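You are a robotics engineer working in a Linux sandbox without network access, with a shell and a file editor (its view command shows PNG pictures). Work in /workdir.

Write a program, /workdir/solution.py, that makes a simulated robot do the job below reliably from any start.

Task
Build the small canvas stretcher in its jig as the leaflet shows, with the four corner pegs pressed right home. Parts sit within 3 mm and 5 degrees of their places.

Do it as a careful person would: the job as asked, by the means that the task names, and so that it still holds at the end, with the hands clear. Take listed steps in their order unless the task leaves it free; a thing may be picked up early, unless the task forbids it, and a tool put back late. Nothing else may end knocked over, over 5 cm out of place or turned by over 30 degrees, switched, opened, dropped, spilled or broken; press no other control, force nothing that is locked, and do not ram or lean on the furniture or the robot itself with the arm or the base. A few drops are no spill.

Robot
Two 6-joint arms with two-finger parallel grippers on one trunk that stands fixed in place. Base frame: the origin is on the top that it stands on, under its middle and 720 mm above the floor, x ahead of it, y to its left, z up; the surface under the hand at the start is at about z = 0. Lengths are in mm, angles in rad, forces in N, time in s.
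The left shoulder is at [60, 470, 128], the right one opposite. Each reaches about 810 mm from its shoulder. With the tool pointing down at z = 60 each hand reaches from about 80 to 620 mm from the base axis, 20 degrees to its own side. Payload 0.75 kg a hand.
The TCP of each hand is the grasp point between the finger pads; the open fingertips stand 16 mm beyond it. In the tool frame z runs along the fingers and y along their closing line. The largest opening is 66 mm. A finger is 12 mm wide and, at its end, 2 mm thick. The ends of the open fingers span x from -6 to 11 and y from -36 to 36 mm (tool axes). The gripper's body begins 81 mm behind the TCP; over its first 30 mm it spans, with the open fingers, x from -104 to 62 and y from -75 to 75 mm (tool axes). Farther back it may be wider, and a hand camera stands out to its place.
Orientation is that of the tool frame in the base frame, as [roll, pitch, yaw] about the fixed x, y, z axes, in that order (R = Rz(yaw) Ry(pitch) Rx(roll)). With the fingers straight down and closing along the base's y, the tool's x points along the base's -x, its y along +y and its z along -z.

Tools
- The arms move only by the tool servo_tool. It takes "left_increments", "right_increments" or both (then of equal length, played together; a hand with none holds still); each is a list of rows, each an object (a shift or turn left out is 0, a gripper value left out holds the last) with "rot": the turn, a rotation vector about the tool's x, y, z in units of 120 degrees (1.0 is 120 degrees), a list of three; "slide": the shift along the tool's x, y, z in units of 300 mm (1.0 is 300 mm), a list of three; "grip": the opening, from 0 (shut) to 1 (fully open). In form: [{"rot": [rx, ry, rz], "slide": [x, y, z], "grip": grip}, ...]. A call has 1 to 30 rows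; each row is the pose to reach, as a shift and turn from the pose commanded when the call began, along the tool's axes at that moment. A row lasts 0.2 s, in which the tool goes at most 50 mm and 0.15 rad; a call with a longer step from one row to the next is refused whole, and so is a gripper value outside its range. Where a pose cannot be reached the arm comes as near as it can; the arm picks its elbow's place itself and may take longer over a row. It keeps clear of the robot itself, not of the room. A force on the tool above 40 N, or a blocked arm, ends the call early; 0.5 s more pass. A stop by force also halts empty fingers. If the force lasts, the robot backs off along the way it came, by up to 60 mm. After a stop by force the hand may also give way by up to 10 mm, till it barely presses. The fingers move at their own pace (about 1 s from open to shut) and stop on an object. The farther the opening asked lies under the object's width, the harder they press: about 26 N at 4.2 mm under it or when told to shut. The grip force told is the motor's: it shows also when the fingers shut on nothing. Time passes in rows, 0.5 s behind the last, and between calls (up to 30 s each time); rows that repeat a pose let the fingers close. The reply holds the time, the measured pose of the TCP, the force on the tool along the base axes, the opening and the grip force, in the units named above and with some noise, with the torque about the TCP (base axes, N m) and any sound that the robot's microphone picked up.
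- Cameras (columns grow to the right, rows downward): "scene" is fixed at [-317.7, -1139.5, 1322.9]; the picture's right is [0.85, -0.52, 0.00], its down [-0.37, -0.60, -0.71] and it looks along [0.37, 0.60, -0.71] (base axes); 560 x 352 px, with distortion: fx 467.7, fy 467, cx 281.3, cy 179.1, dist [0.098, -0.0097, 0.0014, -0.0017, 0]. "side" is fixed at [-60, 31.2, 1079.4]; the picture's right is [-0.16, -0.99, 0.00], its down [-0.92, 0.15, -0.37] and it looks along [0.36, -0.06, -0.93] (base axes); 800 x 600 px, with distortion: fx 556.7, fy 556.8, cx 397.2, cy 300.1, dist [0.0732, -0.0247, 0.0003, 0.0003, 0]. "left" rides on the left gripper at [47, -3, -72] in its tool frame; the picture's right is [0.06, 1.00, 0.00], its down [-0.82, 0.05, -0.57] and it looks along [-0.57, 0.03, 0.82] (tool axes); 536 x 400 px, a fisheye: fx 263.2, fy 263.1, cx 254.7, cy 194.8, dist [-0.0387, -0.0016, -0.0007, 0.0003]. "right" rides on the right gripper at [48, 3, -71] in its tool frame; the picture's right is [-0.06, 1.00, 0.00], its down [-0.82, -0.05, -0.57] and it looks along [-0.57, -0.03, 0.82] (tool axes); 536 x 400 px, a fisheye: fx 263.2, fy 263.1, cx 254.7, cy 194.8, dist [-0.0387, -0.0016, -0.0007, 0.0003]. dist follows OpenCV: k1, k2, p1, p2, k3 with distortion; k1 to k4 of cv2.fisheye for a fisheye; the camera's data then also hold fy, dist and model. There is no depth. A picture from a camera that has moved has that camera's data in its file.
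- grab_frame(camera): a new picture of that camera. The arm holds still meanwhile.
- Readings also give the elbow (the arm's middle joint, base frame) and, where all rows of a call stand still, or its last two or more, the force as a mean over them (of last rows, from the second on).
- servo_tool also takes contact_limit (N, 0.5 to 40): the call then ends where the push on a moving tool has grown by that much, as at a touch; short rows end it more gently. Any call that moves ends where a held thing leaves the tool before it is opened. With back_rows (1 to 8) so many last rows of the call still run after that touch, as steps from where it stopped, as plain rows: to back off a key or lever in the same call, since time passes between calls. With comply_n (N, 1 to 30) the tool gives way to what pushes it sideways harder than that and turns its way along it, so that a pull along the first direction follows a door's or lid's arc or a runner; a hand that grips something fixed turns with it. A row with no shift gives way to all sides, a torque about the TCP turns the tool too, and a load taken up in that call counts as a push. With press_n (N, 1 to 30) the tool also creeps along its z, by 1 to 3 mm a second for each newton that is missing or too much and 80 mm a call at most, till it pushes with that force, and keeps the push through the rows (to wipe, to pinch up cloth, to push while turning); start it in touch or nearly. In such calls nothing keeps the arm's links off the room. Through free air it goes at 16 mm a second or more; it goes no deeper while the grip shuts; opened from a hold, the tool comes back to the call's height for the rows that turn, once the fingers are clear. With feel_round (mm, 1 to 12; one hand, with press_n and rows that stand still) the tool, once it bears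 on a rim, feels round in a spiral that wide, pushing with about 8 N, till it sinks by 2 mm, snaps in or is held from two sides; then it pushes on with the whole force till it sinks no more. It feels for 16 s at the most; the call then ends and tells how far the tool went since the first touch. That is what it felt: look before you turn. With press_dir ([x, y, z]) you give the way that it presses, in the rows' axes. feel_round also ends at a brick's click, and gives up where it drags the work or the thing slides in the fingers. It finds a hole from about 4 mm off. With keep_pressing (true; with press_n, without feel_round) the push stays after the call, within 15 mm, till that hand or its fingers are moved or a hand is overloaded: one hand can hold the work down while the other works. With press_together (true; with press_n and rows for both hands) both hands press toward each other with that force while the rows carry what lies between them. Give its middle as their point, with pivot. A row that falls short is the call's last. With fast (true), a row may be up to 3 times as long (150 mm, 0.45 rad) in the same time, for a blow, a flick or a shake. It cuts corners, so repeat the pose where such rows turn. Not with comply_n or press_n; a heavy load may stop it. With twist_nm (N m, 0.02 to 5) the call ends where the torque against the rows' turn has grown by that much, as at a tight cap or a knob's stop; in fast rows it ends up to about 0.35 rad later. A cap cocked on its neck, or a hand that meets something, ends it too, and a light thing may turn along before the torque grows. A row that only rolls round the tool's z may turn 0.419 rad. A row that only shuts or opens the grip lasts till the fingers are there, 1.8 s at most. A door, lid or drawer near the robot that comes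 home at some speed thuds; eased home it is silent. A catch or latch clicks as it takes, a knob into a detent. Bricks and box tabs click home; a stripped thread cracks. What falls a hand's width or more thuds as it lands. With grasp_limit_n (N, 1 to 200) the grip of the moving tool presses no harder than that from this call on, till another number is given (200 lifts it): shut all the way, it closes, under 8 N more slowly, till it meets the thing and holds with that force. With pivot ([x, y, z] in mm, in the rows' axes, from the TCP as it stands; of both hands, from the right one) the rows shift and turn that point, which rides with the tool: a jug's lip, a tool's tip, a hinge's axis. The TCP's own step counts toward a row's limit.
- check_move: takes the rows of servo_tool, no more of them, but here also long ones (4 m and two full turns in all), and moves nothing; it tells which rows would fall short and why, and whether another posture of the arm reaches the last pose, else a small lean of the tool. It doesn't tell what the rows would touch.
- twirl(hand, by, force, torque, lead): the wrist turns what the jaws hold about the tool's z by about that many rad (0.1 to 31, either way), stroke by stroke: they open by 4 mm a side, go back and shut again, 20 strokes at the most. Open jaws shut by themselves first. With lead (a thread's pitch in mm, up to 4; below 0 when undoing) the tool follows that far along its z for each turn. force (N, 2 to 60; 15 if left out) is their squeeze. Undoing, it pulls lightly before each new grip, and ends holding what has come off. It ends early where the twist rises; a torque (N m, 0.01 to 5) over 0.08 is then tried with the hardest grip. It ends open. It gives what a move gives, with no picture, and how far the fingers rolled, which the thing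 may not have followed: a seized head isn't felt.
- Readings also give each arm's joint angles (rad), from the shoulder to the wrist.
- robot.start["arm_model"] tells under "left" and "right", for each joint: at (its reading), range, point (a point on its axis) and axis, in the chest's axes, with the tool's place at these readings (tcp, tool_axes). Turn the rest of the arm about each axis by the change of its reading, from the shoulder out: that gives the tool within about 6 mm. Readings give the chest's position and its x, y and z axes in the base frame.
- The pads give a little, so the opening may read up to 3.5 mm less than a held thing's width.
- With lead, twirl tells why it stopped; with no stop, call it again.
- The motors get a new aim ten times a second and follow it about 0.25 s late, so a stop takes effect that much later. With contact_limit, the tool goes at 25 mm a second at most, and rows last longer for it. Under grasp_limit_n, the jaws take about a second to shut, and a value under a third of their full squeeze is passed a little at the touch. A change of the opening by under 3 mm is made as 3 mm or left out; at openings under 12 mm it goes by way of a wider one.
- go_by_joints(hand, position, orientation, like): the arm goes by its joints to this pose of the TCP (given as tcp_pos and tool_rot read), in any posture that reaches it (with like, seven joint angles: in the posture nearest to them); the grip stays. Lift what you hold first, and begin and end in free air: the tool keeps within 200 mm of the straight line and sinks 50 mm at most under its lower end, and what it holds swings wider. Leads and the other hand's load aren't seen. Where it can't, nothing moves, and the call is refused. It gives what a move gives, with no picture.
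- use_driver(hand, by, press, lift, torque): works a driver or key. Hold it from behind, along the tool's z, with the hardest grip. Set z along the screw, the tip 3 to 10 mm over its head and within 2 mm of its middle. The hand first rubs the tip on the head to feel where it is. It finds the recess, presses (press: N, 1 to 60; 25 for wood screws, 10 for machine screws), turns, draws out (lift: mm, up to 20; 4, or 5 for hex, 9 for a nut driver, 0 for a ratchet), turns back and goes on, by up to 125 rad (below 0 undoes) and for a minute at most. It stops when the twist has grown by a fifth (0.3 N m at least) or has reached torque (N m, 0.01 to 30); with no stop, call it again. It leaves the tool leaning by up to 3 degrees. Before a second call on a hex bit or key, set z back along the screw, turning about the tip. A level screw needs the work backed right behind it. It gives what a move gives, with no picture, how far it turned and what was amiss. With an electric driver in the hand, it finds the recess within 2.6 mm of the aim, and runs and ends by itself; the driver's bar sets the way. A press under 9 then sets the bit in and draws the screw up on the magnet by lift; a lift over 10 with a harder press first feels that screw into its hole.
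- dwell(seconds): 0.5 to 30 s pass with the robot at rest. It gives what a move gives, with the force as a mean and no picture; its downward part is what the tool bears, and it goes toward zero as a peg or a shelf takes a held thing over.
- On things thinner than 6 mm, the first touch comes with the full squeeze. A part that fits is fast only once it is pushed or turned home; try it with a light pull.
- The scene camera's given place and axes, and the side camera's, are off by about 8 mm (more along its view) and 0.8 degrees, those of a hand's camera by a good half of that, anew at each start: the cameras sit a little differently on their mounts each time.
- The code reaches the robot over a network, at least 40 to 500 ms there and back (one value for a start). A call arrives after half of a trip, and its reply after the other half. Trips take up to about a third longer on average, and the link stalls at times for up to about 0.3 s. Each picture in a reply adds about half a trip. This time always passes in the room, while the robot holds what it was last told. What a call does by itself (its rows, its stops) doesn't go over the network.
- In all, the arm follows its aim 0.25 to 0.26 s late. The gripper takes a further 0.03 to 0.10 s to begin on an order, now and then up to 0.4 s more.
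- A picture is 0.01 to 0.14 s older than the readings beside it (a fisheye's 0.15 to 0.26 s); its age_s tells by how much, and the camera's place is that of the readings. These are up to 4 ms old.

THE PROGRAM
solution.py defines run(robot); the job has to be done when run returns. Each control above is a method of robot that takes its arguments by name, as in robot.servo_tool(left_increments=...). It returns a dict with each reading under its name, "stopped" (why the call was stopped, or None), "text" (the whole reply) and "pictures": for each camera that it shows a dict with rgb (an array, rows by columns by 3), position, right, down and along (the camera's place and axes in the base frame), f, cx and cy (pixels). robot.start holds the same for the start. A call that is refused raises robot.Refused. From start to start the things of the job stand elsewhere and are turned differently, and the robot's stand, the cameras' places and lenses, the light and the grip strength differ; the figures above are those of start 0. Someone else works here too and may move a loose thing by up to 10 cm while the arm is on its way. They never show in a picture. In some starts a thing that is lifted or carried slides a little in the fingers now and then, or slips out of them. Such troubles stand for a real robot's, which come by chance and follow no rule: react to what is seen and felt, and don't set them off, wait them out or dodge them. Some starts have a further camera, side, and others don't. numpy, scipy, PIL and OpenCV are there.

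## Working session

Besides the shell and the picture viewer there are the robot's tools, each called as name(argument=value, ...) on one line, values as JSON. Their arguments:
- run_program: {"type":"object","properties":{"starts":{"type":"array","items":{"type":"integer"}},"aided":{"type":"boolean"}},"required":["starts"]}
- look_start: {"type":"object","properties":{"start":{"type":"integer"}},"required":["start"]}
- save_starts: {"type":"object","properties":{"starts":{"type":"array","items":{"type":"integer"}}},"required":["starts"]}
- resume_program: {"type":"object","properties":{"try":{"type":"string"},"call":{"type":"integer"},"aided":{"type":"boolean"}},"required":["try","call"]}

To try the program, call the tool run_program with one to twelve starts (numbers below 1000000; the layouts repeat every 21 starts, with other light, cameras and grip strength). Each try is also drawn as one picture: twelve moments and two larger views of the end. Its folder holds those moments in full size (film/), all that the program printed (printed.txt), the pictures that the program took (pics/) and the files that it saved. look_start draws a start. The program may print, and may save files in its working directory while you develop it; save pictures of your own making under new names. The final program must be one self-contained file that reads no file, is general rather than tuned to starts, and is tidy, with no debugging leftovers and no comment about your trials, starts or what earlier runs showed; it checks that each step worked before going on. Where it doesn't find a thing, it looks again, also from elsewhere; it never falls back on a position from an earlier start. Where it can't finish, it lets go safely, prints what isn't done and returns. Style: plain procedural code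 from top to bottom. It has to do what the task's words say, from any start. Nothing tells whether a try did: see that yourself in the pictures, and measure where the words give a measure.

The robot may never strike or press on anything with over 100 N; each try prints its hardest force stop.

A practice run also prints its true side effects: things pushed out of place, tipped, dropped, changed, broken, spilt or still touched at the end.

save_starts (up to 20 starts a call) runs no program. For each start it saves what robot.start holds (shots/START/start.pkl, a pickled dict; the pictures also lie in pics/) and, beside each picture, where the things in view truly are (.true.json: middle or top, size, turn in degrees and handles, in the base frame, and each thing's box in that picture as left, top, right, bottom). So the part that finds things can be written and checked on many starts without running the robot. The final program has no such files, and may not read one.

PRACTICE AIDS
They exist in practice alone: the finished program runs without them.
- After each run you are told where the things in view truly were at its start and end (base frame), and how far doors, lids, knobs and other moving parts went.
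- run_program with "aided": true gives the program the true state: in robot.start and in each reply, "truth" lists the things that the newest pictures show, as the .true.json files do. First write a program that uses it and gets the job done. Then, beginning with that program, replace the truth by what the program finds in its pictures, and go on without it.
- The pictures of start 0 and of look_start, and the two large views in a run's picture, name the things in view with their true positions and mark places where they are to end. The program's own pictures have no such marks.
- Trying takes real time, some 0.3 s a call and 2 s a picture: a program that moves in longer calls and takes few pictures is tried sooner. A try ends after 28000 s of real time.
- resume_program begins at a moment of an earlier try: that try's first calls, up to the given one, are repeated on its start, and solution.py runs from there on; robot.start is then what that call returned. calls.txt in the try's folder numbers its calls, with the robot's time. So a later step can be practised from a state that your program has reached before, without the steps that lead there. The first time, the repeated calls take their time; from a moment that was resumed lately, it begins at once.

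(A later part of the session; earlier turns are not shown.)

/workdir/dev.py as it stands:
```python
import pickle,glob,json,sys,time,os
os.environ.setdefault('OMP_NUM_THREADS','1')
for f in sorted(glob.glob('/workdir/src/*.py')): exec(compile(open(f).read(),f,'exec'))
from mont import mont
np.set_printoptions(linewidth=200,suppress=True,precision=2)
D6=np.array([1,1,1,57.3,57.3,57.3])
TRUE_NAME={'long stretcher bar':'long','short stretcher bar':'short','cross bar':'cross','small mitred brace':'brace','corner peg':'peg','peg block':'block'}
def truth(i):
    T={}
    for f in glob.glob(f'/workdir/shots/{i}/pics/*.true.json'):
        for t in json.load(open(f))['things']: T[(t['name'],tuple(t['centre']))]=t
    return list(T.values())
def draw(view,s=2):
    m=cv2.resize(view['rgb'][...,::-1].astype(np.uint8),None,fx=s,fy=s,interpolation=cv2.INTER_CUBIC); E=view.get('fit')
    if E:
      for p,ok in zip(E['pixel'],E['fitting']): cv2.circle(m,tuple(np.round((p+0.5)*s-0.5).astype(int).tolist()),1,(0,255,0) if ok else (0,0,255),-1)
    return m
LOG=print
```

run_program(starts=[117,118,119,120,121,122,123,124,125,126,127,128])

```text
start 117: the program ran to its end; ended at 1550 s after 739 calls; force stops 0; side effects: none; picture: runs/043_start117/film.png
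truly, at the start (base frame, mm): long stretcher bar middle [288.0, 173.0, 17.0], turned 0.0 degrees; short stretcher bar middle [322.0, 288.0, 17.0], turned 4.0 degrees; long stretcher bar middle [338.0, 226.0, 17.0], turned 0.0 degrees; short stretcher bar middle [310.0, -266.0, 17.0], turned 0.0 degrees; cross bar middle [232.0, 366.0, 9.0], turned 11.0 degrees; small mitred brace middle [12.0, -331.0, 6.0], turned -23.0 degrees; small mitred brace middle [291.0, -382.0, 6.0], turned 91.0 degrees; small mitred brace middle [305.0, -530.0, 6.0], turned -174.0 degrees; small mitred brace middle [356.0, -408.0, 6.0], turned 100.0 degrees; corner peg middle [483.0, -266.0, 5.0], turned 138.0 degrees; corner peg middle [546.0, -333.0, 5.0], turned -123.0 degrees; corner peg middle [596.0, -366.0, 5.0], turned -127.0 degrees; corner peg middle [534.0, -416.0, 5.0], turned 49.0 degrees; green paint pot middle [323.0, 491.0, 28.0], turned -90.0 degrees; oil bottle middle [403.0, 563.0, 37.0], turned -90.0 degrees; red paint pot middle [323.0, 563.0, 28.0], turned -90.0 degrees
truly, at the end (base frame, mm): long stretcher bar middle [433.0, -50.0, 29.0], turned 90.0 degrees; short stretcher bar middle [328.0, 85.0, 29.0], turned 180.0 degrees; long stretcher bar middle [223.0, -50.0, 29.0], turned -90.0 degrees; short stretcher bar middle [328.0, -185.0, 29.0], turned -180.0 degrees; cross bar middle [328.0, -50.0, 21.0], turned 180.0 degrees; small mitred brace middle [403.0, 54.0, 36.0], turned -45.0 degrees; small mitred brace middle [253.0, -155.0, 36.0], turned 135.0 degrees; small mitred brace middle [253.0, 55.0, 36.0], turned 45.0 degrees; small mitred brace middle [402.0, -155.0, 36.0], turned -135.0 degrees; corner peg middle [433.0, 85.0, 30.0], turned -7.0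 degrees; corner peg middle [223.0, -185.0, 30.0], turned 10.0 degrees; corner peg middle [223.0, 85.0, 30.0], turned -50.0 degrees; corner peg middle [433.0, -185.0, 30.0], turned -15.0 degrees; green paint pot middle [323.0, 491.0, 28.0], turned -90.0 degrees; orange paint pot middle [243.0, 491.0, 28.0], turned -90.0 degrees; red paint pot middle [323.0, 563.0, 28.0], turned -90.0 degrees
The stretcher is built.

start 118: the program ran to its end; ended at 1787 s after 813 calls; force stops 0; side effects: none; picture: runs/043_start118/film.png
truly, at the start (base frame, mm): long stretcher bar middle [96.0, 2.0, 17.0], turned -83.0 degrees; short stretcher bar middle [189.0, 322.0, 17.0], turned 5.0 degrees; long stretcher bar middle [325.0, 218.0, 17.0], turned -1.0 degrees; short stretcher bar middle [333.0, -224.0, 17.0], turned 0.0 degrees; cross bar middle [352.0, 462.0, 9.0], turned 168.0 degrees; small mitred brace middle [119.0, -276.0, 6.0], turned 91.0 degrees; small mitred brace middle [349.0, -471.0, 6.0], turned -29.0 degrees; small mitred brace middle [284.0, -332.0, 6.0], turned -93.0 degrees; small mitred brace middle [373.0, -332.0, 6.0], turned 95.0 degrees; corner peg middle [490.0, -243.0, 5.0], turned -141.0 degrees; corner peg middle [558.0, -271.0, 5.0], turned -81.0 degrees; corner peg middle [530.0, -329.0, 5.0], turned 103.0 degrees; corner peg middle [514.0, -439.0, 5.0], turned 119.0 degrees; green paint pot middle [323.0, 541.0, 28.0], turned -90.0 degrees; oil bottle middle [403.0, 613.0, 37.0], turned -90.0 degrees; red paint pot middle [323.0, 613.0, 28.0], turned -90.0 degrees
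truly, at the end (base frame, mm): long stretcher bar middle [433.0, 0.0, 29.0], turned -90.0 degrees; short stretcher bar middle [328.0, 135.0, 29.0], turned 180.0 degrees; long stretcher bar middle [223.0, 0.0, 29.0], turned -90.0 degrees; short stretcher bar middle [328.0, -135.0, 29.0], turned 180.0 degrees; cross bar middle [328.0, 0.0, 21.0], turned 0.0 degrees; small mitred brace middle [404.0, 104.0, 36.0], turned -45.0 degrees; small mitred brace middle [254.0, -105.0, 36.0], turned 135.0 degrees; small mitred brace middle [403.0, -105.0, 36.0], turned -135.0 degrees; small mitred brace middle [253.0, 106.0, 36.0], turned 45.0 degrees; corner peg middle [433.0, -135.0, 30.0], turned 144.0 degrees; corner peg middle [433.0, 135.0, 30.0], turned -8.0 degrees; corner peg middle [223.0, -135.0, 30.0], turned 83.0 degrees; corner peg middle [223.0, 135.0, 30.0], turned -135.0 degrees; green paint pot middle [323.0, 541.0, 28.0], turned -90.0 degrees; orange paint pot middle [243.0, 541.0, 28.0], turned -90.0 degrees; red paint pot middle [323.0, 613.0, 28.0], turned -90.0 degrees
Setback: a cross bar is not where it was
The stretcher is built.

start 119: the program ran to its end; ended at 1470 s after 771 calls; force stops 0; side effects: none; picture: runs/043_start119/film.png
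truly, at the start (base frame, mm): long stretcher bar middle [148.0, 58.0, 17.0], turned 80.0 degrees; short stretcher bar middle [393.0, 324.0, 17.0], turned -4.0 degrees; long stretcher bar middle [310.0, 252.0, 17.0], turned 2.0 degrees; short stretcher bar middle [336.0, -215.0, 17.0], turned 4.0 degrees; cross bar middle [366.0, 470.0, 9.0], turned -171.0 degrees; small mitred brace middle [109.0, -212.0, 6.0], turned -27.0 degrees; small mitred brace middle [207.0, -379.0, 6.0], turned 158.0 degrees; small mitred brace middle [328.0, -356.0, 6.0], turned -89.0 degrees; small mitred brace middle [371.0, -346.0, 6.0], turned 90.0 degrees; corner peg middle [521.0, -334.0, 5.0], turned 97.0 degrees; corner peg middle [493.0, -388.0, 5.0], turned -87.0 degrees; corner peg middle [424.0, -426.0, 5.0], turned -153.0 degrees; corner peg middle [587.0, -397.0, 5.0], turned 27.0 degrees; green paint pot middle [323.0, 541.0, 28.0], turned -90.0 degrees; oil bottle middle [403.0, 613.0, 37.0], turned -90.0 degrees; red paint pot middle [323.0, 613.0, 28.0], turned -90.0 degrees
truly, at the end (base frame, mm): long stretcher bar middle [433.0, 0.0, 29.0], turned 90.0 degrees; short stretcher bar middle [328.0, 135.0, 29.0], turned 180.0 degrees; long stretcher bar middle [223.0, 0.0, 29.0], turned -90.0 degrees; short stretcher bar middle [328.0, -135.0, 29.0], turned 180.0 degrees; cross bar middle [328.0, 0.0, 21.0], turned 0.0 degrees; small mitred brace middle [253.0, -105.0, 36.0], turned 135.0 degrees; small mitred brace middle [402.0, 105.0, 36.0], turned -45.0 degrees; small mitred brace middle [403.0, -105.0, 36.0], turned -135.0 degrees; small mitred brace middle [253.0, 105.0, 36.0], turned 45.0 degrees; corner peg middle [433.0, -135.0, 30.0], turned -109.0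 degrees; corner peg middle [223.0, -135.0, 30.0], turned 179.0 degrees; corner peg middle [433.0, 135.0, 30.0], turned -71.0 degrees; corner peg middle [223.0, 135.0, 30.0], turned -119.0 degrees; green paint pot middle [323.0, 541.0, 28.0], turned -90.0 degrees; orange paint pot middle [243.0, 541.0, 28.0], turned -90.0 degrees; red paint pot middle [323.0, 613.0, 28.0], turned -90.0 degrees
The stretcher is built.

start 120: the program ran to its end; ended at 1952 s after 821 calls; force stops 0; side effects: none; picture: runs/043_start120/film.png
truly, at the start (base frame, mm): long stretcher bar middle [299.0, 213.0, 17.0], turned 2.0 degrees; short stretcher bar middle [399.0, 337.0, 17.0], turned 8.0 degrees; long stretcher bar middle [328.0, 273.0, 17.0], turned 0.0 degrees; short stretcher bar middle [86.0, -5.0, 17.0], turned -84.0 degrees; cross bar middle [370.0, 428.0, 9.0], turned 171.0 degrees; small mitred brace middle [117.0, -278.0, 6.0], turned -51.0 degrees; small mitred brace middle [222.0, -350.0, 6.0], turned 76.0 degrees; small mitred brace middle [300.0, -278.0, 6.0], turned -99.0 degrees; small mitred brace middle [370.0, -302.0, 6.0], turned 88.0 degrees; corner peg middle [621.0, -250.0, 5.0], turned -156.0 degrees; corner peg middle [511.0, -260.0, 5.0], turned 5.0 degrees; corner peg middle [457.0, -325.0, 5.0], turned -34.0 degrees; corner peg middle [243.0, -464.0, 5.0], turned 132.0 degrees; green paint pot middle [323.0, 541.0, 28.0], turned -90.0 degrees; oil bottle middle [403.0, 613.0, 37.0], turned -90.0 degrees; red paint pot middle [323.0, 613.0, 28.0], turned -90.0 degrees
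truly, at the end (base frame, mm): long stretcher bar middle [433.0, 0.0, 29.0], turned 90.0 degrees; short stretcher bar middle [328.0, 135.0, 29.0], turned 180.0 degrees; long stretcher bar middle [223.0, 0.0, 29.0], turned -90.0 degrees; short stretcher bar middle [328.0, -135.0, 29.0], turned 180.0 degrees; cross bar middle [328.0, 0.0, 21.0], turned 0.0 degrees; small mitred brace middle [253.0, 106.0, 36.0], turned 45.0 degrees; small mitred brace middle [403.0, 105.0, 36.0], turned -45.0 degrees; small mitred brace middle [403.0, -105.0, 36.0], turned -135.0 degrees; small mitred brace middle [253.0, -104.0, 36.0], turned 135.0 degrees; corner peg middle [223.0, -135.0, 30.0], turned 135.0 degrees; corner peg middle [433.0, 135.0, 30.0], turned -116.0 degrees; corner peg middle [433.0, -135.0, 30.0], turned 150.0 degrees; corner peg middle [223.0, 135.0, 30.0], turned -105.0 degrees; green paint pot middle [323.0, 541.0, 28.0], turned -90.0 degrees; orange paint pot middle [243.0, 541.0, 28.0], turned -90.0 degrees; red paint pot middle [323.0, 613.0, 28.0], turned -90.0 degrees
Setback: stopped in row 3 (right hand): the held thing left the tool; the commanded pose is now the measured one
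The stretcher is built.

start 121: the program ran to its end; ended at 1902 s after 892 calls; force stops 0; side effects: none; picture: runs/043_start121/film.png
truly, at the start (base frame, mm): long stretcher bar middle [207.0, 208.0, 17.0], turned 3.0 degrees; short stretcher bar middle [354.0, 360.0, 17.0], turned -10.0 degrees; long stretcher bar middle [319.0, 274.0, 17.0], turned 3.0 degrees; short stretcher bar middle [294.0, -218.0, 17.0], turned -5.0 degrees; cross bar middle [337.0, 457.0, 9.0], turned 169.0 degrees; small mitred brace middle [201.0, -345.0, 6.0], turned -103.0 degrees; small mitred brace middle [287.0, -355.0, 6.0], turned 81.0 degrees; small mitred brace middle [75.0, -300.0, 6.0], turned 58.0 degrees; small mitred brace middle [449.0, -466.0, 6.0], turned -18.0 degrees; corner peg middle [459.0, -200.0, 5.0], turned -147.0 degrees; corner peg middle [531.0, -242.0, 5.0], turned -104.0 degrees; corner peg middle [343.0, -292.0, 5.0], turned -165.0 degrees; corner peg middle [393.0, -281.0, 5.0], turned -175.0 degrees; green paint pot middle [323.0, 541.0, 28.0], turned -90.0 degrees; oil bottle middle [403.0, 613.0, 37.0], turned -90.0 degrees; red paint pot middle [323.0, 613.0, 28.0], turned -90.0 degrees
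truly, at the end (base frame, mm): long stretcher bar middle [223.0, 0.0, 29.0], turned -90.0 degrees; short stretcher bar middle [328.0, 135.0, 29.0], turned 180.0 degrees; long stretcher bar middle [433.0, 0.0, 29.0], turned -90.0 degrees; short stretcher bar middle [328.0, -135.0, 29.0], turned 180.0 degrees; cross bar middle [329.0, 0.0, 21.0], turned 0.0 degrees; small mitred brace middle [253.0, 106.0, 36.0], turned 45.0 degrees; small mitred brace middle [403.0, -105.0, 36.0], turned -135.0 degrees; small mitred brace middle [404.0, 105.0, 36.0], turned -45.0 degrees; small mitred brace middle [253.0, -104.0, 36.0], turned 135.0 degrees; corner peg middle [223.0, 135.0, 30.0], turned -140.0 degrees; corner peg middle [433.0, -135.0, 30.0], turned 151.0 degrees; corner peg middle [433.0, 135.0, 30.0], turned -74.0 degrees; corner peg middle [223.0, -135.0, 30.0], turned 163.0 degrees; green paint pot middle [323.0, 541.0, 28.0], turned -90.0 degrees; orange paint pot middle [243.0, 541.0, 28.0], turned -90.0 degrees; red paint pot middle [323.0, 613.0, 28.0], turned -90.0 degrees
Setback: stopped in row 9 (left hand): the held thing left the tool; the commanded pose is now the measured one
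Setback: a short bar is not where it was
The stretcher is built.

start 122: the program ran to its end; ended at 1739 s after 824 calls; force stops 0; side effects: none; picture: runs/043_start122/film.png
truly, at the start (base frame, mm): long stretcher bar middle [300.0, 212.0, 17.0], turned 0.0 degrees; short stretcher bar middle [310.0, 350.0, 17.0], turned -2.0 degrees; long stretcher bar middle [387.0, 281.0, 17.0], turned 2.0 degrees; short stretcher bar middle [328.0, -212.0, 17.0], turned 0.0 degrees; cross bar middle [342.0, 439.0, 9.0], turned -15.0 degrees; small mitred brace middle [227.0, -431.0, 6.0], turned 96.0 degrees; small mitred brace middle [111.0, -32.0, 6.0], turned 77.0 degrees; small mitred brace middle [324.0, -322.0, 6.0], turned -88.0 degrees; small mitred brace middle [367.0, -333.0, 6.0], turned 90.0 degrees; corner peg middle [417.0, -246.0, 5.0], turned -113.0 degrees; corner peg middle [488.0, -278.0, 5.0], turned 168.0 degrees; corner peg middle [581.0, -294.0, 5.0], turned -151.0 degrees; corner peg middle [362.0, -486.0, 5.0], turned 164.0 degrees; leaflet middle [596.0, 0.0, 133.0], turned -90.0 degrees; peg block middle [433.0, -335.0, 9.0], turned -90.0 degrees
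truly, at the end (base frame, mm): long stretcher bar middle [433.0, 0.0, 29.0], turned -90.0 degrees; short stretcher bar middle [328.0, 135.0, 29.0], turned 180.0 degrees; long stretcher bar middle [223.0, 0.0, 29.0], turned -90.0 degrees; short stretcher bar middle [328.0, -135.0, 29.0], turned 180.0 degrees; cross bar middle [328.0, 0.0, 21.0], turned -180.0 degrees; small mitred brace middle [404.0, 105.0, 36.0], turned -45.0 degrees; small mitred brace middle [254.0, 105.0, 36.0], turned 45.0 degrees; small mitred brace middle [403.0, -105.0, 36.0], turned -135.0 degrees; small mitred brace middle [253.0, -105.0, 36.0], turned 135.0 degrees; corner peg middle [223.0, -135.0, 30.0], turned -8.0 degrees; corner peg middle [433.0, -135.0, 30.0], turned 115.0 degrees; corner peg middle [223.0, 135.0, 30.0], turned -114.0 degrees; corner peg middle [433.0, 135.0, 30.0], turned -93.0 degrees; green paint pot middle [323.0, 541.0, 28.0], turned -90.0 degrees; orange paint pot middle [243.0, 541.0, 28.0], turned -90.0 degrees; red paint pot middle [323.0, 613.0, 28.0], turned -90.0 degrees
Setback: a corner peg is not where it was
The stretcher is built.

start 123: the program ran to its end; ended at 2465 s after 1228 calls; force stops 0; side effects: none; picture: runs/043_start123/film.png
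truly, at the start (base frame, mm): long stretcher bar middle [290.0, 219.0, 17.0], turned -1.0 degrees; short stretcher bar middle [324.0, 477.0, 17.0], turned -177.0 degrees; long stretcher bar middle [298.0, 299.0, 17.0], turned -6.0 degrees; short stretcher bar middle [332.0, -215.0, 17.0], turned 0.0 degrees; cross bar middle [346.0, 382.0, 9.0], turned 6.0 degrees; small mitred brace middle [77.0, -216.0, 6.0], turned -75.0 degrees; small mitred brace middle [302.0, -479.0, 6.0], turned -17.0 degrees; small mitred brace middle [233.0, -345.0, 6.0], turned -110.0 degrees; small mitred brace middle [597.0, -384.0, 6.0], turned 34.0 degrees; corner peg middle [514.0, -174.0, 5.0], turned 171.0 degrees; corner peg middle [317.0, -271.0, 5.0], turned 137.0 degrees; corner peg middle [319.0, -332.0, 5.0], turned 111.0 degrees; corner peg middle [380.0, -322.0, 5.0], turned -137.0 degrees; green paint pot middle [323.0, 541.0, 28.0], turned -90.0 degrees; oil bottle middle [403.0, 613.0, 37.0], turned -90.0 degrees; peg block middle [433.0, -335.0, 9.0], turned -90.0 degrees
truly, at the end (base frame, mm): long stretcher bar middle [433.0, 0.0, 29.0], turned 90.0 degrees; short stretcher bar middle [328.0, 135.0, 29.0], turned 0.0 degrees; long stretcher bar middle [223.0, 0.0, 29.0], turned -90.0 degrees; short stretcher bar middle [328.0, -135.0, 29.0], turned 0.0 degrees; cross bar middle [328.0, 0.0, 21.0], turned 180.0 degrees; small mitred brace middle [404.0, 105.0, 36.0], turned -45.0 degrees; small mitred brace middle [253.0, -105.0, 36.0], turned 135.0 degrees; small mitred brace middle [403.0, -105.0, 36.0], turned -135.0 degrees; small mitred brace middle [253.0, 105.0, 36.0], turned 45.0 degrees; corner peg middle [433.0, -135.0, 30.0], turned 91.0 degrees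; corner peg middle [433.0, 135.0, 30.0], turned -28.0 degrees; corner peg middle [223.0, 135.0, 30.0], turned -118.0 degrees; corner peg middle [223.0, -135.0, 30.0], turned 57.0 degrees; green paint pot middle [323.0, 541.0, 28.0], turned -90.0 degrees; orange paint pot middle [243.0, 541.0, 28.0], turned -90.0 degrees; red paint pot middle [323.0, 613.0, 28.0], turned -90.0 degrees
Setback: stopped in row 9 (right hand): the held thing left the tool; the commanded pose is now the measured one
Setback: stopped in row 8 (left hand): the held thing left the tool; the commanded pose is now the measured one
Setback: stopped in row 9 (left hand): the held thing left the tool; the commanded pose is now the measured one
Setback: no clear way for the right arm
Setback: a brace was not found
Setback: a brace was not found
Setback: a brace was not found
Setback: a brace was not found
Setback: a brace was not found
The stretcher is built.

start 124: the program ran to its end; ended at 1551 s after 780 calls; force stops 0; side effects: none; picture: runs/043_start124/film.png
truly, at the start (base frame, mm): long stretcher bar middle [321.0, 113.0, 17.0], turned -2.0 degrees; short stretcher bar middle [340.0, 236.0, 17.0], turned -5.0 degrees; long stretcher bar middle [305.0, 176.0, 17.0], turned -179.0 degrees; short stretcher bar middle [318.0, -305.0, 17.0], turned 0.0 degrees; cross bar middle [242.0, 340.0, 9.0], turned 24.0 degrees; small mitred brace middle [74.0, -294.0, 6.0], turned 42.0 degrees; small mitred brace middle [265.0, -472.0, 6.0], turned 85.0 degrees; small mitred brace middle [208.0, -439.0, 6.0], turned -89.0 degrees; small mitred brace middle [341.0, -416.0, 6.0], turned 106.0 degrees; corner peg middle [501.0, -348.0, 5.0], turned -31.0 degrees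; corner peg middle [578.0, -391.0, 5.0], turned 138.0 degrees; corner peg middle [526.0, -447.0, 5.0], turned -14.0 degrees; corner peg middle [383.0, -539.0, 5.0], turned -163.0 degrees; oil bottle middle [403.0, 513.0, 37.0], turned -90.0 degrees; green paint pot middle [323.0, 441.0, 28.0], turned -90.0 degrees; red paint pot middle [323.0, 513.0, 28.0], turned -90.0 degrees
truly, at the end (base frame, mm): long stretcher bar middle [223.0, -100.0, 29.0], turned -90.0 degrees; short stretcher bar middle [328.0, 35.0, 29.0], turned 180.0 degrees; long stretcher bar middle [433.0, -100.0, 29.0], turned -90.0 degrees; short stretcher bar middle [328.0, -234.0, 29.0], turned -180.0 degrees; cross bar middle [328.0, -100.0, 21.0], turned -180.0 degrees; small mitred brace middle [253.0, 6.0, 36.0], turned 45.0 degrees; small mitred brace middle [404.0, -205.0, 36.0], turned -135.0 degrees; small mitred brace middle [403.0, 6.0, 36.0], turned -45.0 degrees; small mitred brace middle [253.0, -204.0, 36.0], turned 135.0 degrees; corner peg middle [433.0, -235.0, 30.0], turned 63.0 degrees; corner peg middle [433.0, 36.0, 30.0], turned -165.0 degrees; corner peg middle [223.0, 35.0, 30.0], turned 174.0 degrees; corner peg middle [223.0, -235.0, 30.0], turned 71.0 degrees; green paint pot middle [323.0, 441.0, 28.0], turned -90.0 degrees; red paint pot middle [323.0, 513.0, 28.0], turned -90.0 degrees; oil bottle middle [403.0, 513.0, 37.0], turned -90.0 degrees
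The stretcher is built.

start 125: the program ran to its end; ended at 1581 s after 853 calls; force stops 0; side effects: none; picture: runs/043_start125/film.png
truly, at the start (base frame, mm): long stretcher bar middle [314.0, 216.0, 17.0], turned -1.0 degrees; short stretcher bar middle [386.0, 354.0, 17.0], turned 179.0 degrees; long stretcher bar middle [344.0, 270.0, 17.0], turned 1.0 degrees; short stretcher bar middle [339.0, -456.0, 17.0], turned 179.0 degrees; cross bar middle [285.0, 474.0, 9.0], turned -5.0 degrees; small mitred brace middle [113.0, -179.0, 6.0], turned -146.0 degrees; small mitred brace middle [136.0, -326.0, 6.0], turned 83.0 degrees; small mitred brace middle [238.0, -322.0, 6.0], turned -74.0 degrees; small mitred brace middle [338.0, -285.0, 6.0], turned 109.0 degrees; corner peg middle [560.0, -316.0, 5.0], turned 171.0 degrees; corner peg middle [521.0, -280.0, 5.0], turned -176.0 degrees; corner peg middle [404.0, -367.0, 5.0], turned -8.0 degrees; corner peg middle [514.0, -435.0, 5.0], turned -108.0 degrees; green paint pot middle [323.0, 541.0, 28.0], turned -90.0 degrees; oil bottle middle [403.0, 613.0, 37.0], turned -90.0 degrees; red paint pot middle [323.0, 613.0, 28.0], turned -90.0 degrees
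truly, at the end (base frame, mm): long stretcher bar middle [433.0, 0.0, 29.0], turned -90.0 degrees; short stretcher bar middle [328.0, 134.0, 29.0], turned 0.0 degrees; long stretcher bar middle [223.0, 0.0, 29.0], turned -90.0 degrees; short stretcher bar middle [328.0, -135.0, 29.0], turned 0.0 degrees; cross bar middle [329.0, 0.0, 21.0], turned -180.0 degrees; small mitred brace middle [403.0, -105.0, 36.0], turned -135.0 degrees; small mitred brace middle [403.0, 104.0, 36.0], turned -45.0 degrees; small mitred brace middle [253.0, 104.0, 36.0], turned 45.0 degrees; small mitred brace middle [253.0, -105.0, 36.0], turned 135.0 degrees; corner peg middle [433.0, 135.0, 30.0], turned 60.0 degrees; corner peg middle [223.0, 135.0, 30.0], turned -117.0 degrees; corner peg middle [223.0, -135.0, 30.0], turned -172.0 degrees; corner peg middle [433.0, -135.0, 30.0], turned 142.0 degrees; green paint pot middle [323.0, 541.0, 28.0], turned -90.0 degrees; orange paint pot middle [243.0, 541.0, 28.0], turned -90.0 degrees; red paint pot middle [323.0, 613.0, 28.0], turned -90.0 degrees
Setback: a corner peg is not where it was
Setback: the corner peg has shifted too far in the fingers
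The stretcher is built.

start 126: the program ran to its end; ended at 1560 s after 790 calls; force stops 0; side effects: none; picture: runs/043_start126/film.png
truly, at the start (base frame, mm): long stretcher bar middle [310.0, 165.0, 17.0], turned 2.0 degrees; short stretcher bar middle [366.0, 280.0, 17.0], turned -1.0 degrees; long stretcher bar middle [314.0, 225.0, 17.0], turned 3.0 degrees; short stretcher bar middle [324.0, -264.0, 17.0], turned 7.0 degrees; cross bar middle [346.0, 344.0, 9.0], turned 177.0 degrees; small mitred brace middle [83.0, -262.0, 6.0], turned 141.0 degrees; small mitred brace middle [230.0, -424.0, 6.0], turned 112.0 degrees; small mitred brace middle [299.0, -389.0, 6.0], turned -89.0 degrees; small mitred brace middle [363.0, -403.0, 6.0], turned 91.0 degrees; corner peg middle [487.0, -279.0, 5.0], turned -119.0 degrees; corner peg middle [604.0, -276.0, 5.0], turned 166.0 degrees; corner peg middle [549.0, -361.0, 5.0], turned 164.0 degrees; corner peg middle [540.0, -427.0, 5.0], turned 55.0 degrees; green paint pot middle [323.0, 491.0, 28.0], turned -90.0 degrees; oil bottle middle [403.0, 563.0, 37.0], turned -90.0 degrees; red paint pot middle [323.0, 563.0, 28.0], turned -90.0 degrees
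truly, at the end (base frame, mm): long stretcher bar middle [433.0, -50.0, 29.0], turned 90.0 degrees; short stretcher bar middle [328.0, 85.0, 29.0], turned 180.0 degrees; long stretcher bar middle [223.0, -50.0, 29.0], turned -90.0 degrees; short stretcher bar middle [328.0, -185.0, 29.0], turned -180.0 degrees; cross bar middle [328.0, -50.0, 21.0], turned 0.0 degrees; small mitred brace middle [402.0, 55.0, 36.0], turned -45.0 degrees; small mitred brace middle [403.0, -155.0, 36.0], turned -135.0 degrees; small mitred brace middle [253.0, 55.0, 36.0], turned 45.0 degrees; small mitred brace middle [253.0, -155.0, 36.0], turned 135.0 degrees; corner peg middle [433.0, -185.0, 30.0], turned 73.0 degrees; corner peg middle [433.0, 85.0, 30.0], turned -144.0 degrees; corner peg middle [223.0, 85.0, 30.0], turned -143.0 degrees; corner peg middle [223.0, -185.0, 30.0], turned -175.0 degrees; green paint pot middle [323.0, 491.0, 28.0], turned -90.0 degrees; orange paint pot middle [243.0, 491.0, 28.0], turned -90.0 degrees; red paint pot middle [323.0, 563.0, 28.0], turned -90.0 degrees
Setback: a brace is not where it was
The stretcher is built.

start 127: the program ran to its end; ended at 1786 s after 847 calls; force stops 0; side effects: none; picture: runs/043_start127/film.png
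truly, at the start (base frame, mm): long stretcher bar middle [306.0, 221.0, 17.0], turned -2.0 degrees; short stretcher bar middle [425.0, 319.0, 17.0], turned 1.0 degrees; long stretcher bar middle [328.0, 273.0, 17.0], turned 0.0 degrees; short stretcher bar middle [142.0, -204.0, 17.0], turned 173.0 degrees; cross bar middle [393.0, 415.0, 9.0], turned 157.0 degrees; small mitred brace middle [48.0, -313.0, 6.0], turned 180.0 degrees; small mitred brace middle [184.0, -353.0, 6.0], turned 68.0 degrees; small mitred brace middle [293.0, -367.0, 6.0], turned -99.0 degrees; small mitred brace middle [621.0, -319.0, 6.0], turned -125.0 degrees; corner peg middle [490.0, -250.0, 5.0], turned 98.0 degrees; corner peg middle [496.0, -292.0, 5.0], turned 124.0 degrees; corner peg middle [364.0, -303.0, 5.0], turned -22.0 degrees; corner peg middle [516.0, -398.0, 5.0], turned 98.0 degrees; green paint pot middle [323.0, 541.0, 28.0], turned -90.0 degrees; oil bottle middle [403.0, 613.0, 37.0], turned -90.0 degrees; red paint pot middle [323.0, 613.0, 28.0], turned -90.0 degrees
truly, at the end (base frame, mm): long stretcher bar middle [223.0, 0.0, 29.0], turned -90.0 degrees; short stretcher bar middle [328.0, 135.0, 29.0], turned 180.0 degrees; long stretcher bar middle [433.0, 0.0, 29.0], turned -90.0 degrees; short stretcher bar middle [328.0, -135.0, 29.0], turned 0.0 degrees; cross bar middle [329.0, -1.0, 21.0], turned 0.0 degrees; small mitred brace middle [404.0, 104.0, 36.0], turned -45.0 degrees; small mitred brace middle [403.0, -105.0, 36.0], turned -135.0 degrees; small mitred brace middle [253.0, -105.0, 36.0], turned 135.0 degrees; small mitred brace middle [253.0, 105.0, 36.0], turned 45.0 degrees; corner peg middle [433.0, -135.0, 30.0], turned 150.0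 degrees; corner peg middle [223.0, -135.0, 30.0], turned 157.0 degrees; corner peg middle [433.0, 135.0, 30.0], turned 145.0 degrees; corner peg middle [223.0, 135.0, 30.0], turned 176.0 degrees; green paint pot middle [323.0, 541.0, 28.0], turned -90.0 degrees; orange paint pot middle [243.0, 541.0, 28.0], turned -90.0 degrees; red paint pot middle [323.0, 613.0, 28.0], turned -90.0 degrees
Setback: the brace has shifted too far in the fingers
The stretcher is built.

start 128: the program ran to its end; ended at 1512 s after 810 calls; force stops 0; side effects: none; picture: runs/043_start128/film.png
truly, at the start (base frame, mm): long stretcher bar middle [311.0, 205.0, 17.0], turned 3.0 degrees; short stretcher bar middle [346.0, 356.0, 17.0], turned -5.0 degrees; long stretcher bar middle [354.0, 269.0, 17.0], turned -4.0 degrees; short stretcher bar middle [351.0, -217.0, 17.0], turned 6.0 degrees; cross bar middle [377.0, 476.0, 9.0], turned -1.0 degrees; small mitred brace middle [97.0, -104.0, 6.0], turned -161.0 degrees; small mitred brace middle [224.0, -434.0, 6.0], turned -111.0 degrees; small mitred brace middle [327.0, -341.0, 6.0], turned -76.0 degrees; small mitred brace middle [93.0, -312.0, 6.0], turned 156.0 degrees; corner peg middle [511.0, -250.0, 5.0], turned 127.0 degrees; corner peg middle [383.0, -316.0, 5.0], turned 175.0 degrees; corner peg middle [641.0, -279.0, 5.0], turned 167.0 degrees; corner peg middle [515.0, -299.0, 5.0], turned 85.0 degrees; green paint pot middle [323.0, 541.0, 28.0], turned -90.0 degrees; oil bottle middle [403.0, 613.0, 37.0], turned -90.0 degrees; red paint pot middle [323.0, 613.0, 28.0], turned -90.0 degrees
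truly, at the end (base frame, mm): long stretcher bar middle [433.0, 0.0, 29.0], turned 90.0 degrees; short stretcher bar middle [328.0, 135.0, 29.0], turned 180.0 degrees; long stretcher bar middle [223.0, 0.0, 29.0], turned -90.0 degrees; short stretcher bar middle [328.0, -135.0, 29.0], turned -180.0 degrees; cross bar middle [328.0, 0.0, 21.0], turned 180.0 degrees; small mitred brace middle [253.0, 104.0, 36.0], turned 45.0 degrees; small mitred brace middle [403.0, -105.0, 36.0], turned -135.0 degrees; small mitred brace middle [253.0, -105.0, 36.0], turned 135.0 degrees; small mitred brace middle [404.0, 105.0, 36.0], turned -45.0 degrees; corner peg middle [223.0, 135.0, 30.0], turned -73.0 degrees; corner peg middle [433.0, 135.0, 30.0], turned -97.0 degrees; corner peg middle [223.0, -135.0, 30.0], turned 136.0 degrees; corner peg middle [433.0, -135.0, 30.0], turned 115.0 degrees; green paint pot middle [323.0, 541.0, 28.0], turned -90.0 degrees; orange paint pot middle [243.0, 541.0, 28.0], turned -90.0 degrees; red paint pot middle [323.0, 613.0, 28.0], turned -90.0 degrees
Setback: a short bar is not where it was
The stretcher is built.
```

```bash
cd /workdir && ls runs/043_start123 | head -5; f=$(find runs/043_start123 -name log.txt); grep -n -E "MOVE|SETBACK|stock|found|^.{0,30}brace 0" $f | cut -c1-260 | tail -120
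```

```text
calls.txt
film
film.png
log.txt
pics
17:74 120 brace 0.97 [ 235. -346.    0.] 0.98
19:74 120 brace 0.88 [ 597. -389.   -0.] 0.89
27:74 120 found [('jig', ([334.,  -2.,   0.])), ('block', ([ 434., -340.,   -0.])), ('cross', ([357., 379.,  -0.])), ('brace', ([ 300., -481.,    0.])), ('long', ([308., 296.,  -0.])), ('brace', ([ 235., -346.,    0.])), ('short', ([ 335., -218.,    0.])), ('b
31:106 176 brace 0.14 [463. 447.   0.] 0.38
33:106 176 stock [] -> []
38:140 246 stock [] -> []
40:174 316 stock [] -> []
41:178 338 MOVE long left [307.59 296.6   -0.08] [229.28  -0.84  12.  ] True 0 0 1.24
65:210 399 MOVE long left [298.91 216.52  -0.19] [439.26  -3.46  12.  ] True 9 10 1.85
91:246 471 MOVE short right [ 334.66 -216.82    0.07] [ 332.58 -137.14   12.  ] True 0 0 0.54
100:256 491 SETBACK stopped in row 9 (right hand): the held thing left the tool; the commanded pose is now the measured one
104:301 563 brace 0.00 [476. -73.   3.] 0.43
105:301 563 brace 0.00 [444. 454.  14.] 0.58
109:301 563 stock [('short', ([ 335., -216.,   26.]))] -> [('short', ([ 334., -217.,   -0.]))]
110:303 563 MOVE short right [ 334.3  -216.96   -0.02] [ 332.58 -137.14   12.  ] True 0 0 0.64
136:340 658 MOVE short left [335.75 474.69  -0.02] [335.95 132.84  12.  ] True 20 20 2.96
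165:376 734 MOVE cross left [357.12 379.85  -0.01] [334.27  -2.15  12.  ] True 0 0 0.49
174:387 759 SETBACK stopped in row 8 (left hand): the held thing left the tool; the commanded pose is now the measured one
176:430 819 brace 0.25 [688. 440.  -0.] 0.10
178:430 819 brace 0.02 [499. -60.   0.] 0.13
183:430 819 stock [('cross', ([361., 381.,  25.]))] -> [('cross', ([362., 377.,  -0.]))]
184:434 846 MOVE cross left [361.96 377.25  -0.05] [334.27  -2.15  12.  ] True 10 10 0.81
193:444 865 SETBACK stopped in row 9 (left hand): the held thing left the tool; the commanded pose is now the measured one
195:487 935 brace 0.00 [ 668. -530.   -0.] 0.05
198:487 935 stock [('cross', ([363., 377.,  27.]))] -> [('cross', ([360., 379.,  -0.]))]
199:491 959 MOVE cross left [359.91 379.32  -0.06] [334.27  -2.15  12.  ] True 9 10 1.07
229:529 1057 MOVE peg right [ 517.4 -178.6    5. ] [ 140.   -242.15   18.  ] False 45 45 2.37
250:562 1120 MOVE peg right [ 139.97 -246.36   17.99] [ 437.58 -138.45   30.  ] True 0 0 0.06
283:606 1210 MOVE peg right [ 320.45 -332.95    5.  ] [180.   237.85  18.  ] False 40 50 2.42
303:640 1285 MOVE peg left [182.1  238.68  18.  ] [230.96 134.15  30.  ] True 0 0 0.03
334:684 1378 MOVE peg right [ 382.23 -324.95    5.  ] [ 100.   -202.15   18.  ] False 45 45 2.34
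353:716 1437 MOVE peg right [ 103.48 -204.     18.  ] [ 227.59 -135.83   30.  ] True 0 0 0.05
385:759 1520 MOVE peg right [ 319.29 -273.08    5.04] [314.27  -1.9   48.  ] False 30 60 3.29
404:793 1589 MOVE peg left [314.06  -3.28  47.98] [440.95 131.53  30.  ] True 0 0 0.03
435:838 1679 MOVE brace right [ 300.41 -480.09    0.09] [ 257.96 -106.2    30.  ] True 0 0 0.44
463:875 1751 MOVE brace right [ 233.96 -345.51   -0.03] [ 407.95 -108.08   30.  ] True 0 0 0.81
490:910 1823 MOVE brace right [ 598.56 -390.27   -0.07] [260.59 103.78  30.  ] True 19 20 1.66
500:931 1852 SETBACK no clear way for the right arm
502:937 1886 MOVE brace right [ 595.54 -392.13   76.45] [ 60.   157.85   0.  ] False 19 20 3.00
511:959 1934 MOVE brace left [ 60.04 159.54  -0.02] [260.59 103.78  30.  ] True 0 0 0.46
537:991 2002 SETBACK a brace was not found
539:1028 2061 stock [] -> []
540:1028 2061 SETBACK a brace was not found
541:1066 2142 brace 0.25 [  8. 268.   0.] 0.10
544:1066 2142 brace 0.01 [529. 433.  -0.] 0.60
549:1066 2142 stock [] -> []
550:1066 2142 SETBACK a brace was not found
552:1104 2214 stock [] -> []
553:1104 2214 SETBACK a brace was not found
556:1142 2291 stock [] -> []
557:1142 2291 SETBACK a brace was not found
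558:1180 2365 brace 0.38 [  76. -212.    0.] 1.00
560:1180 2365 stock [] -> [('brace', ([  76., -212.,    0.]))]
561:1184 2376 MOVE brace left [  75.92 -211.6     0.  ] [410.57 101.91  30.  ] True 30 30 2.97
```

```bash
cd /workdir && sed -n 1,40p runs/043_start123/log.txt | cut -c1-200; ls runs/043_start123/pics | head -60; cat q2.py | head -60; cat r3.py
```

```text
16 24 SAG right [ 0.87  0.46  1.26  0.    1.42 -1.7 ] [ 0.56 20.93  5.88  3.05  6.14  2.37] 1.45
17 24 bearing right {0: (np.int64(396), (0.9494949494949495), (0.8992805755395683))} #1
20 34 SAG right [ 1.26  0.44  1.29 -0.    1.41  1.67] [-0.1  17.8  12.1  -0.85 -0.48 -0.73] 0.70
21 34 bearing right {0: (np.int64(365), (0.9671232876712329), (1.0))} #2
24 43 SAG right [ 1.09  0.35  1.52 -0.02  0.89  0.05] [-0.16 20.64 12.79  4.21  1.02  0.53] 2.60
25 43 bearing right {0: (np.int64(377), (0.9496021220159151), (0.9452054794520548))} #3
50 82 SAG left [-0.85  0.5   1.2  -0.    1.44  1.71] [-1.64 22.03  9.29  3.5   7.07 -3.06] 1.04
51 82 bearing left {0: (np.int64(397), (0.9899244332493703), (0.9806451612903225))} #4
54 92 SAG left [-1.23  0.45  1.28  0.    1.41 -1.64] [ 0.04 22.58  5.85 -0.52  3.65  1.14] 1.07
55 92 bearing left {0: (np.int64(383), (0.9765013054830287), (0.970873786407767))} #5
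58 101 SAG left [-1.05  0.36  1.5   0.    0.89 -0.01] [-1.02 19.38  9.59  0.13  2.01  0.6 ] 0.54
59 101 bearing left {0: (np.int64(387), (0.937984496124031), (0.9139072847682119))} #6
74 120 block 1.10 [ 434. -340.   -0.] 1.00
74 120 cross 1.10 [357. 379.  -0.] 0.99
74 120 brace 1.05 [ 300. -481.    0.] 0.98
74 120 long 1.02 [308. 296.  -0.] 1.00
74 120 brace 0.97 [ 235. -346.    0.] 0.98
74 120 short 0.88 [ 335. -218.    0.] 0.90
74 120 brace 0.88 [ 597. -389.   -0.] 0.89
74 120 long 0.87 [300. 217.  -0.] 0.99
74 120 short 0.55 [337. 475.   0.] 0.87
74 120 standing [0.01 0.01 0.01 0.01] [4.68 6.94 7.07 2.85]
74 120 peg 0.98 [ 319. -272.    5.] 1.0
74 120 peg 0.98 [ 381. -326.    5.] 1.0
74 120 peg 0.96 [ 320. -333.    5.] 1.0
74 120 peg 0.85 [ 517. -179.    5.] 0.96
74 120 found [('jig', ([334.,  -2.,   0.])), ('block', ([ 434., -340.,   -0.])), ('cross', ([357., 379.,  -0.])), ('brace', ([ 300., -481.,    0.])), ('long', ([308., 296.,  -0.])), ('brace', ([ 235.,
 [ -0.01   1.     0.    92.  ]
 [  0.     0.     1.     0.  ]
 [  0.     0.     0.     1.  ]] [([ 0.17, -0.01, -0.08, -1.84, -3.04, -3.29]), ([-1.94, -0.14,  0.08,  3.19,  0.56,  0.35])]
106 176 brace 0.14 [463. 447.   0.] 0.38
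106 176 standing [0.04 0.02 0.01 0.02] [4.56 6.68 6.84 2.94]
106 176 stock [] -> []
140 246 brace -0.03 [  5. 273.  -0.] 0.27
140 246 brace -0.03 [  5. 275.  -0.] 0.24
140 246 brace -0.04 [ 489. -528.    0.] 0.05
140 246 standing [0.01 0.01 0.   0.  ] [19.39 12.19 11.49  4.68]
140 246 stock [] -> []
174 316 standing [0.02 0.01 0.03 0.05] [ 9.57  8.83 12.8   5.42]
174 316 stock [] -> []
000_left.json
000_left.png
000_right.json
000_right.png
000_scene.json
000_scene.png
000_side.json
000_side.png
001_left.json
001_left.png
002_right.json
002_right.png
013_right.json
013_right.png
015_right.json
015_right.png
020_right.json
020_right.png
025_right.json
025_right.png
030_right.json
030_right.png
034_right.json
034_right.png
037_right.json
037_right.png
041_right.json
041_right.png
044_right.json
044_right.png
048_right.json
048_right.png
054_left.json
054_left.png
056_left.json
056_left.png
061_left.json
061_left.png
066_left.json
066_left.png
071_left.json
071_left.png
075_left.json
075_left.png
078_left.json
078_left.png
082_left.json
082_left.png
085_left.json
085_left.png
089_left.json
089_left.png
093_left.json
093_left.png
097_left.json
097_left.png
1003_right.json
1003_right.png
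1006_right.json
1006_right.png
from dev import *
import dev
from PIL import Image
dev.LOG=lambda *a,view=None: print(*a)
def load_view(f,arm,opening):
    J=json.load(open(f[:-4]+'.json')); J['rgb']=np.array(Image.open(f).convert('RGB'))
    view=make_view(J)
    cam=pose(J['position'],np.array([J['right'],J['down'],J['along']]).T); tool=cam@inverse(arm['drawn_mount']); read=joints_for(arm['hand'],tool)
    view.update(read=read,opening=opening); return place_view(arm,view)
def load_views(run,sc,a,b,anch=True):
    V=[]
    calls=[int(l.split()[0]) for l in open(f'runs/{run}/calls.txt') if 'grab_frame' in l]
    fs=[f for f in sorted(glob.glob(f'runs/{run}/pics/*.png'),key=lambda f:int(os.path.basename(f).split('_')[0])) if '/000_' not in f]
    assert len(calls)==len(fs),(len(calls),len(fs))
    for n,f in zip(calls,fs):
        h=os.path.basename(f)[:-4].split('_')[1]
        if a<=int(n)<=b and h in HANDS:
            v=load_view(f,sc['arms'][HANDS.index(h)],66); v['n']=int(n)
            if anch: anchor(v,[t for t in sc['things'] if t.get('seated')])
            V.append(v)
    return V
if __name__=='__main__':
    _,sc=pickle.load(open('runs/026_start28/s374.pkl','rb'))
    V=load_views('026_start28',sc,378,419); print([v['n'] for v in V])
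    known=sc['things']
    M=table_map(V,known[0]['pose'],36,known,(PLATE,WOOD,CHERRY))
    M=np.nan_to_num(M,nan=-1)[100:320,250:470]
    ims=[np.dstack([np.uint8(np.clip(M[...,k]*80+100,0,255))]*3) for k in (0,1)]
    mont([cv2.resize(m,None,fx=2,fy=2) for m in ims]+[draw(v,1) for v in V[:2]],'w/m.png',2,1.5)
    print(find_pegs(V,known,[0,12,30],[]))
    lf=find_leaflet(V,known[0]['pose']); print(lf)
    for v in V: blank_leaflet(v,lf)
    print(find_pegs(V,known,[0,12,30],sc['lost']))
    mont([np.uint8(draw(v,1)*(0.4+0.6*(v['room']>2))[...,None]) for v in V],'w/m.png',4,0.8)
def modern(sc):
    jig=sc['things'][0]['pose']
    if 'leaflet' not in sc: sc['leaflet']=np.array([jig[0,3]+161,sc['room'][:1116,1].mean(),0])
    if np.shape(sc['leaflet'])==(3,): sc['leaflet']=pose(sc['leaflet'],jig[:3,:3])
    sc['room']=room_points(jig,sc['leaflet']); return sc
from q2 import *
dev.LOG=lambda *a,view=None: None
def stock(run,pk,a,b,drop=None,lost=None):
    _,s=pickle.load(open(f'runs/{run}/s{pk}.pkl','rb'))
    if drop: s['things']=[t for t in s['things'] if not drop(t)]
    if lost: s['lost']=lost(s['lost'])
    s['rounds']=0
    V=load_views(run,s,a,b)
    for v in V: blank_leaflet(v,s['leaflet'])
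    n=len(s['things']); t=time.time()
    sought={t['kind']:t for t in s['lost'] if t['kind'] in short_of(s['things'])}
    s['things']+=worth_a_look(s,accept([g for t in sought.values() for g in likely_spots(s,t)],V,s['things']))
    s['things']+=worth_a_look(s,find_timber(V,s['things'],[14,28,42]))
    s['things']+=worth_a_look(s,find_toppled(V,s['things'],s['lost']))
    print(run,b,len(V),len(s['lost']),[(f['kind'],f['pose'][:3,3].round(),f.get('toppled')) for f in s['things'][n:]],round(time.time()-t,1),flush=True)
stock('040_start102',224,225,268); stock('040_start102',276,277,320); stock('040_start102',328,329,372)
stock('040_start96',676,677,721); stock('040_start96',729,730,772)
stock('038_start77',113,114,156)
run='036_start60'
st=[int(l.split()[0]) for l in open(f'runs/{run}/log.txt') if ' stock ' in l]
pks=sorted(int(os.path.basename(f)[1:-4]) for f in glob.glob(f'runs/{run}/s*.pkl'))
for b in (327,505,643,779,915):
    pk=max(p for p in pks if p<b-30)
    stock(run,pk,b-44,b,drop=lambda t:t['kind']=='short' and t['pose'][1,3]<-180)
```

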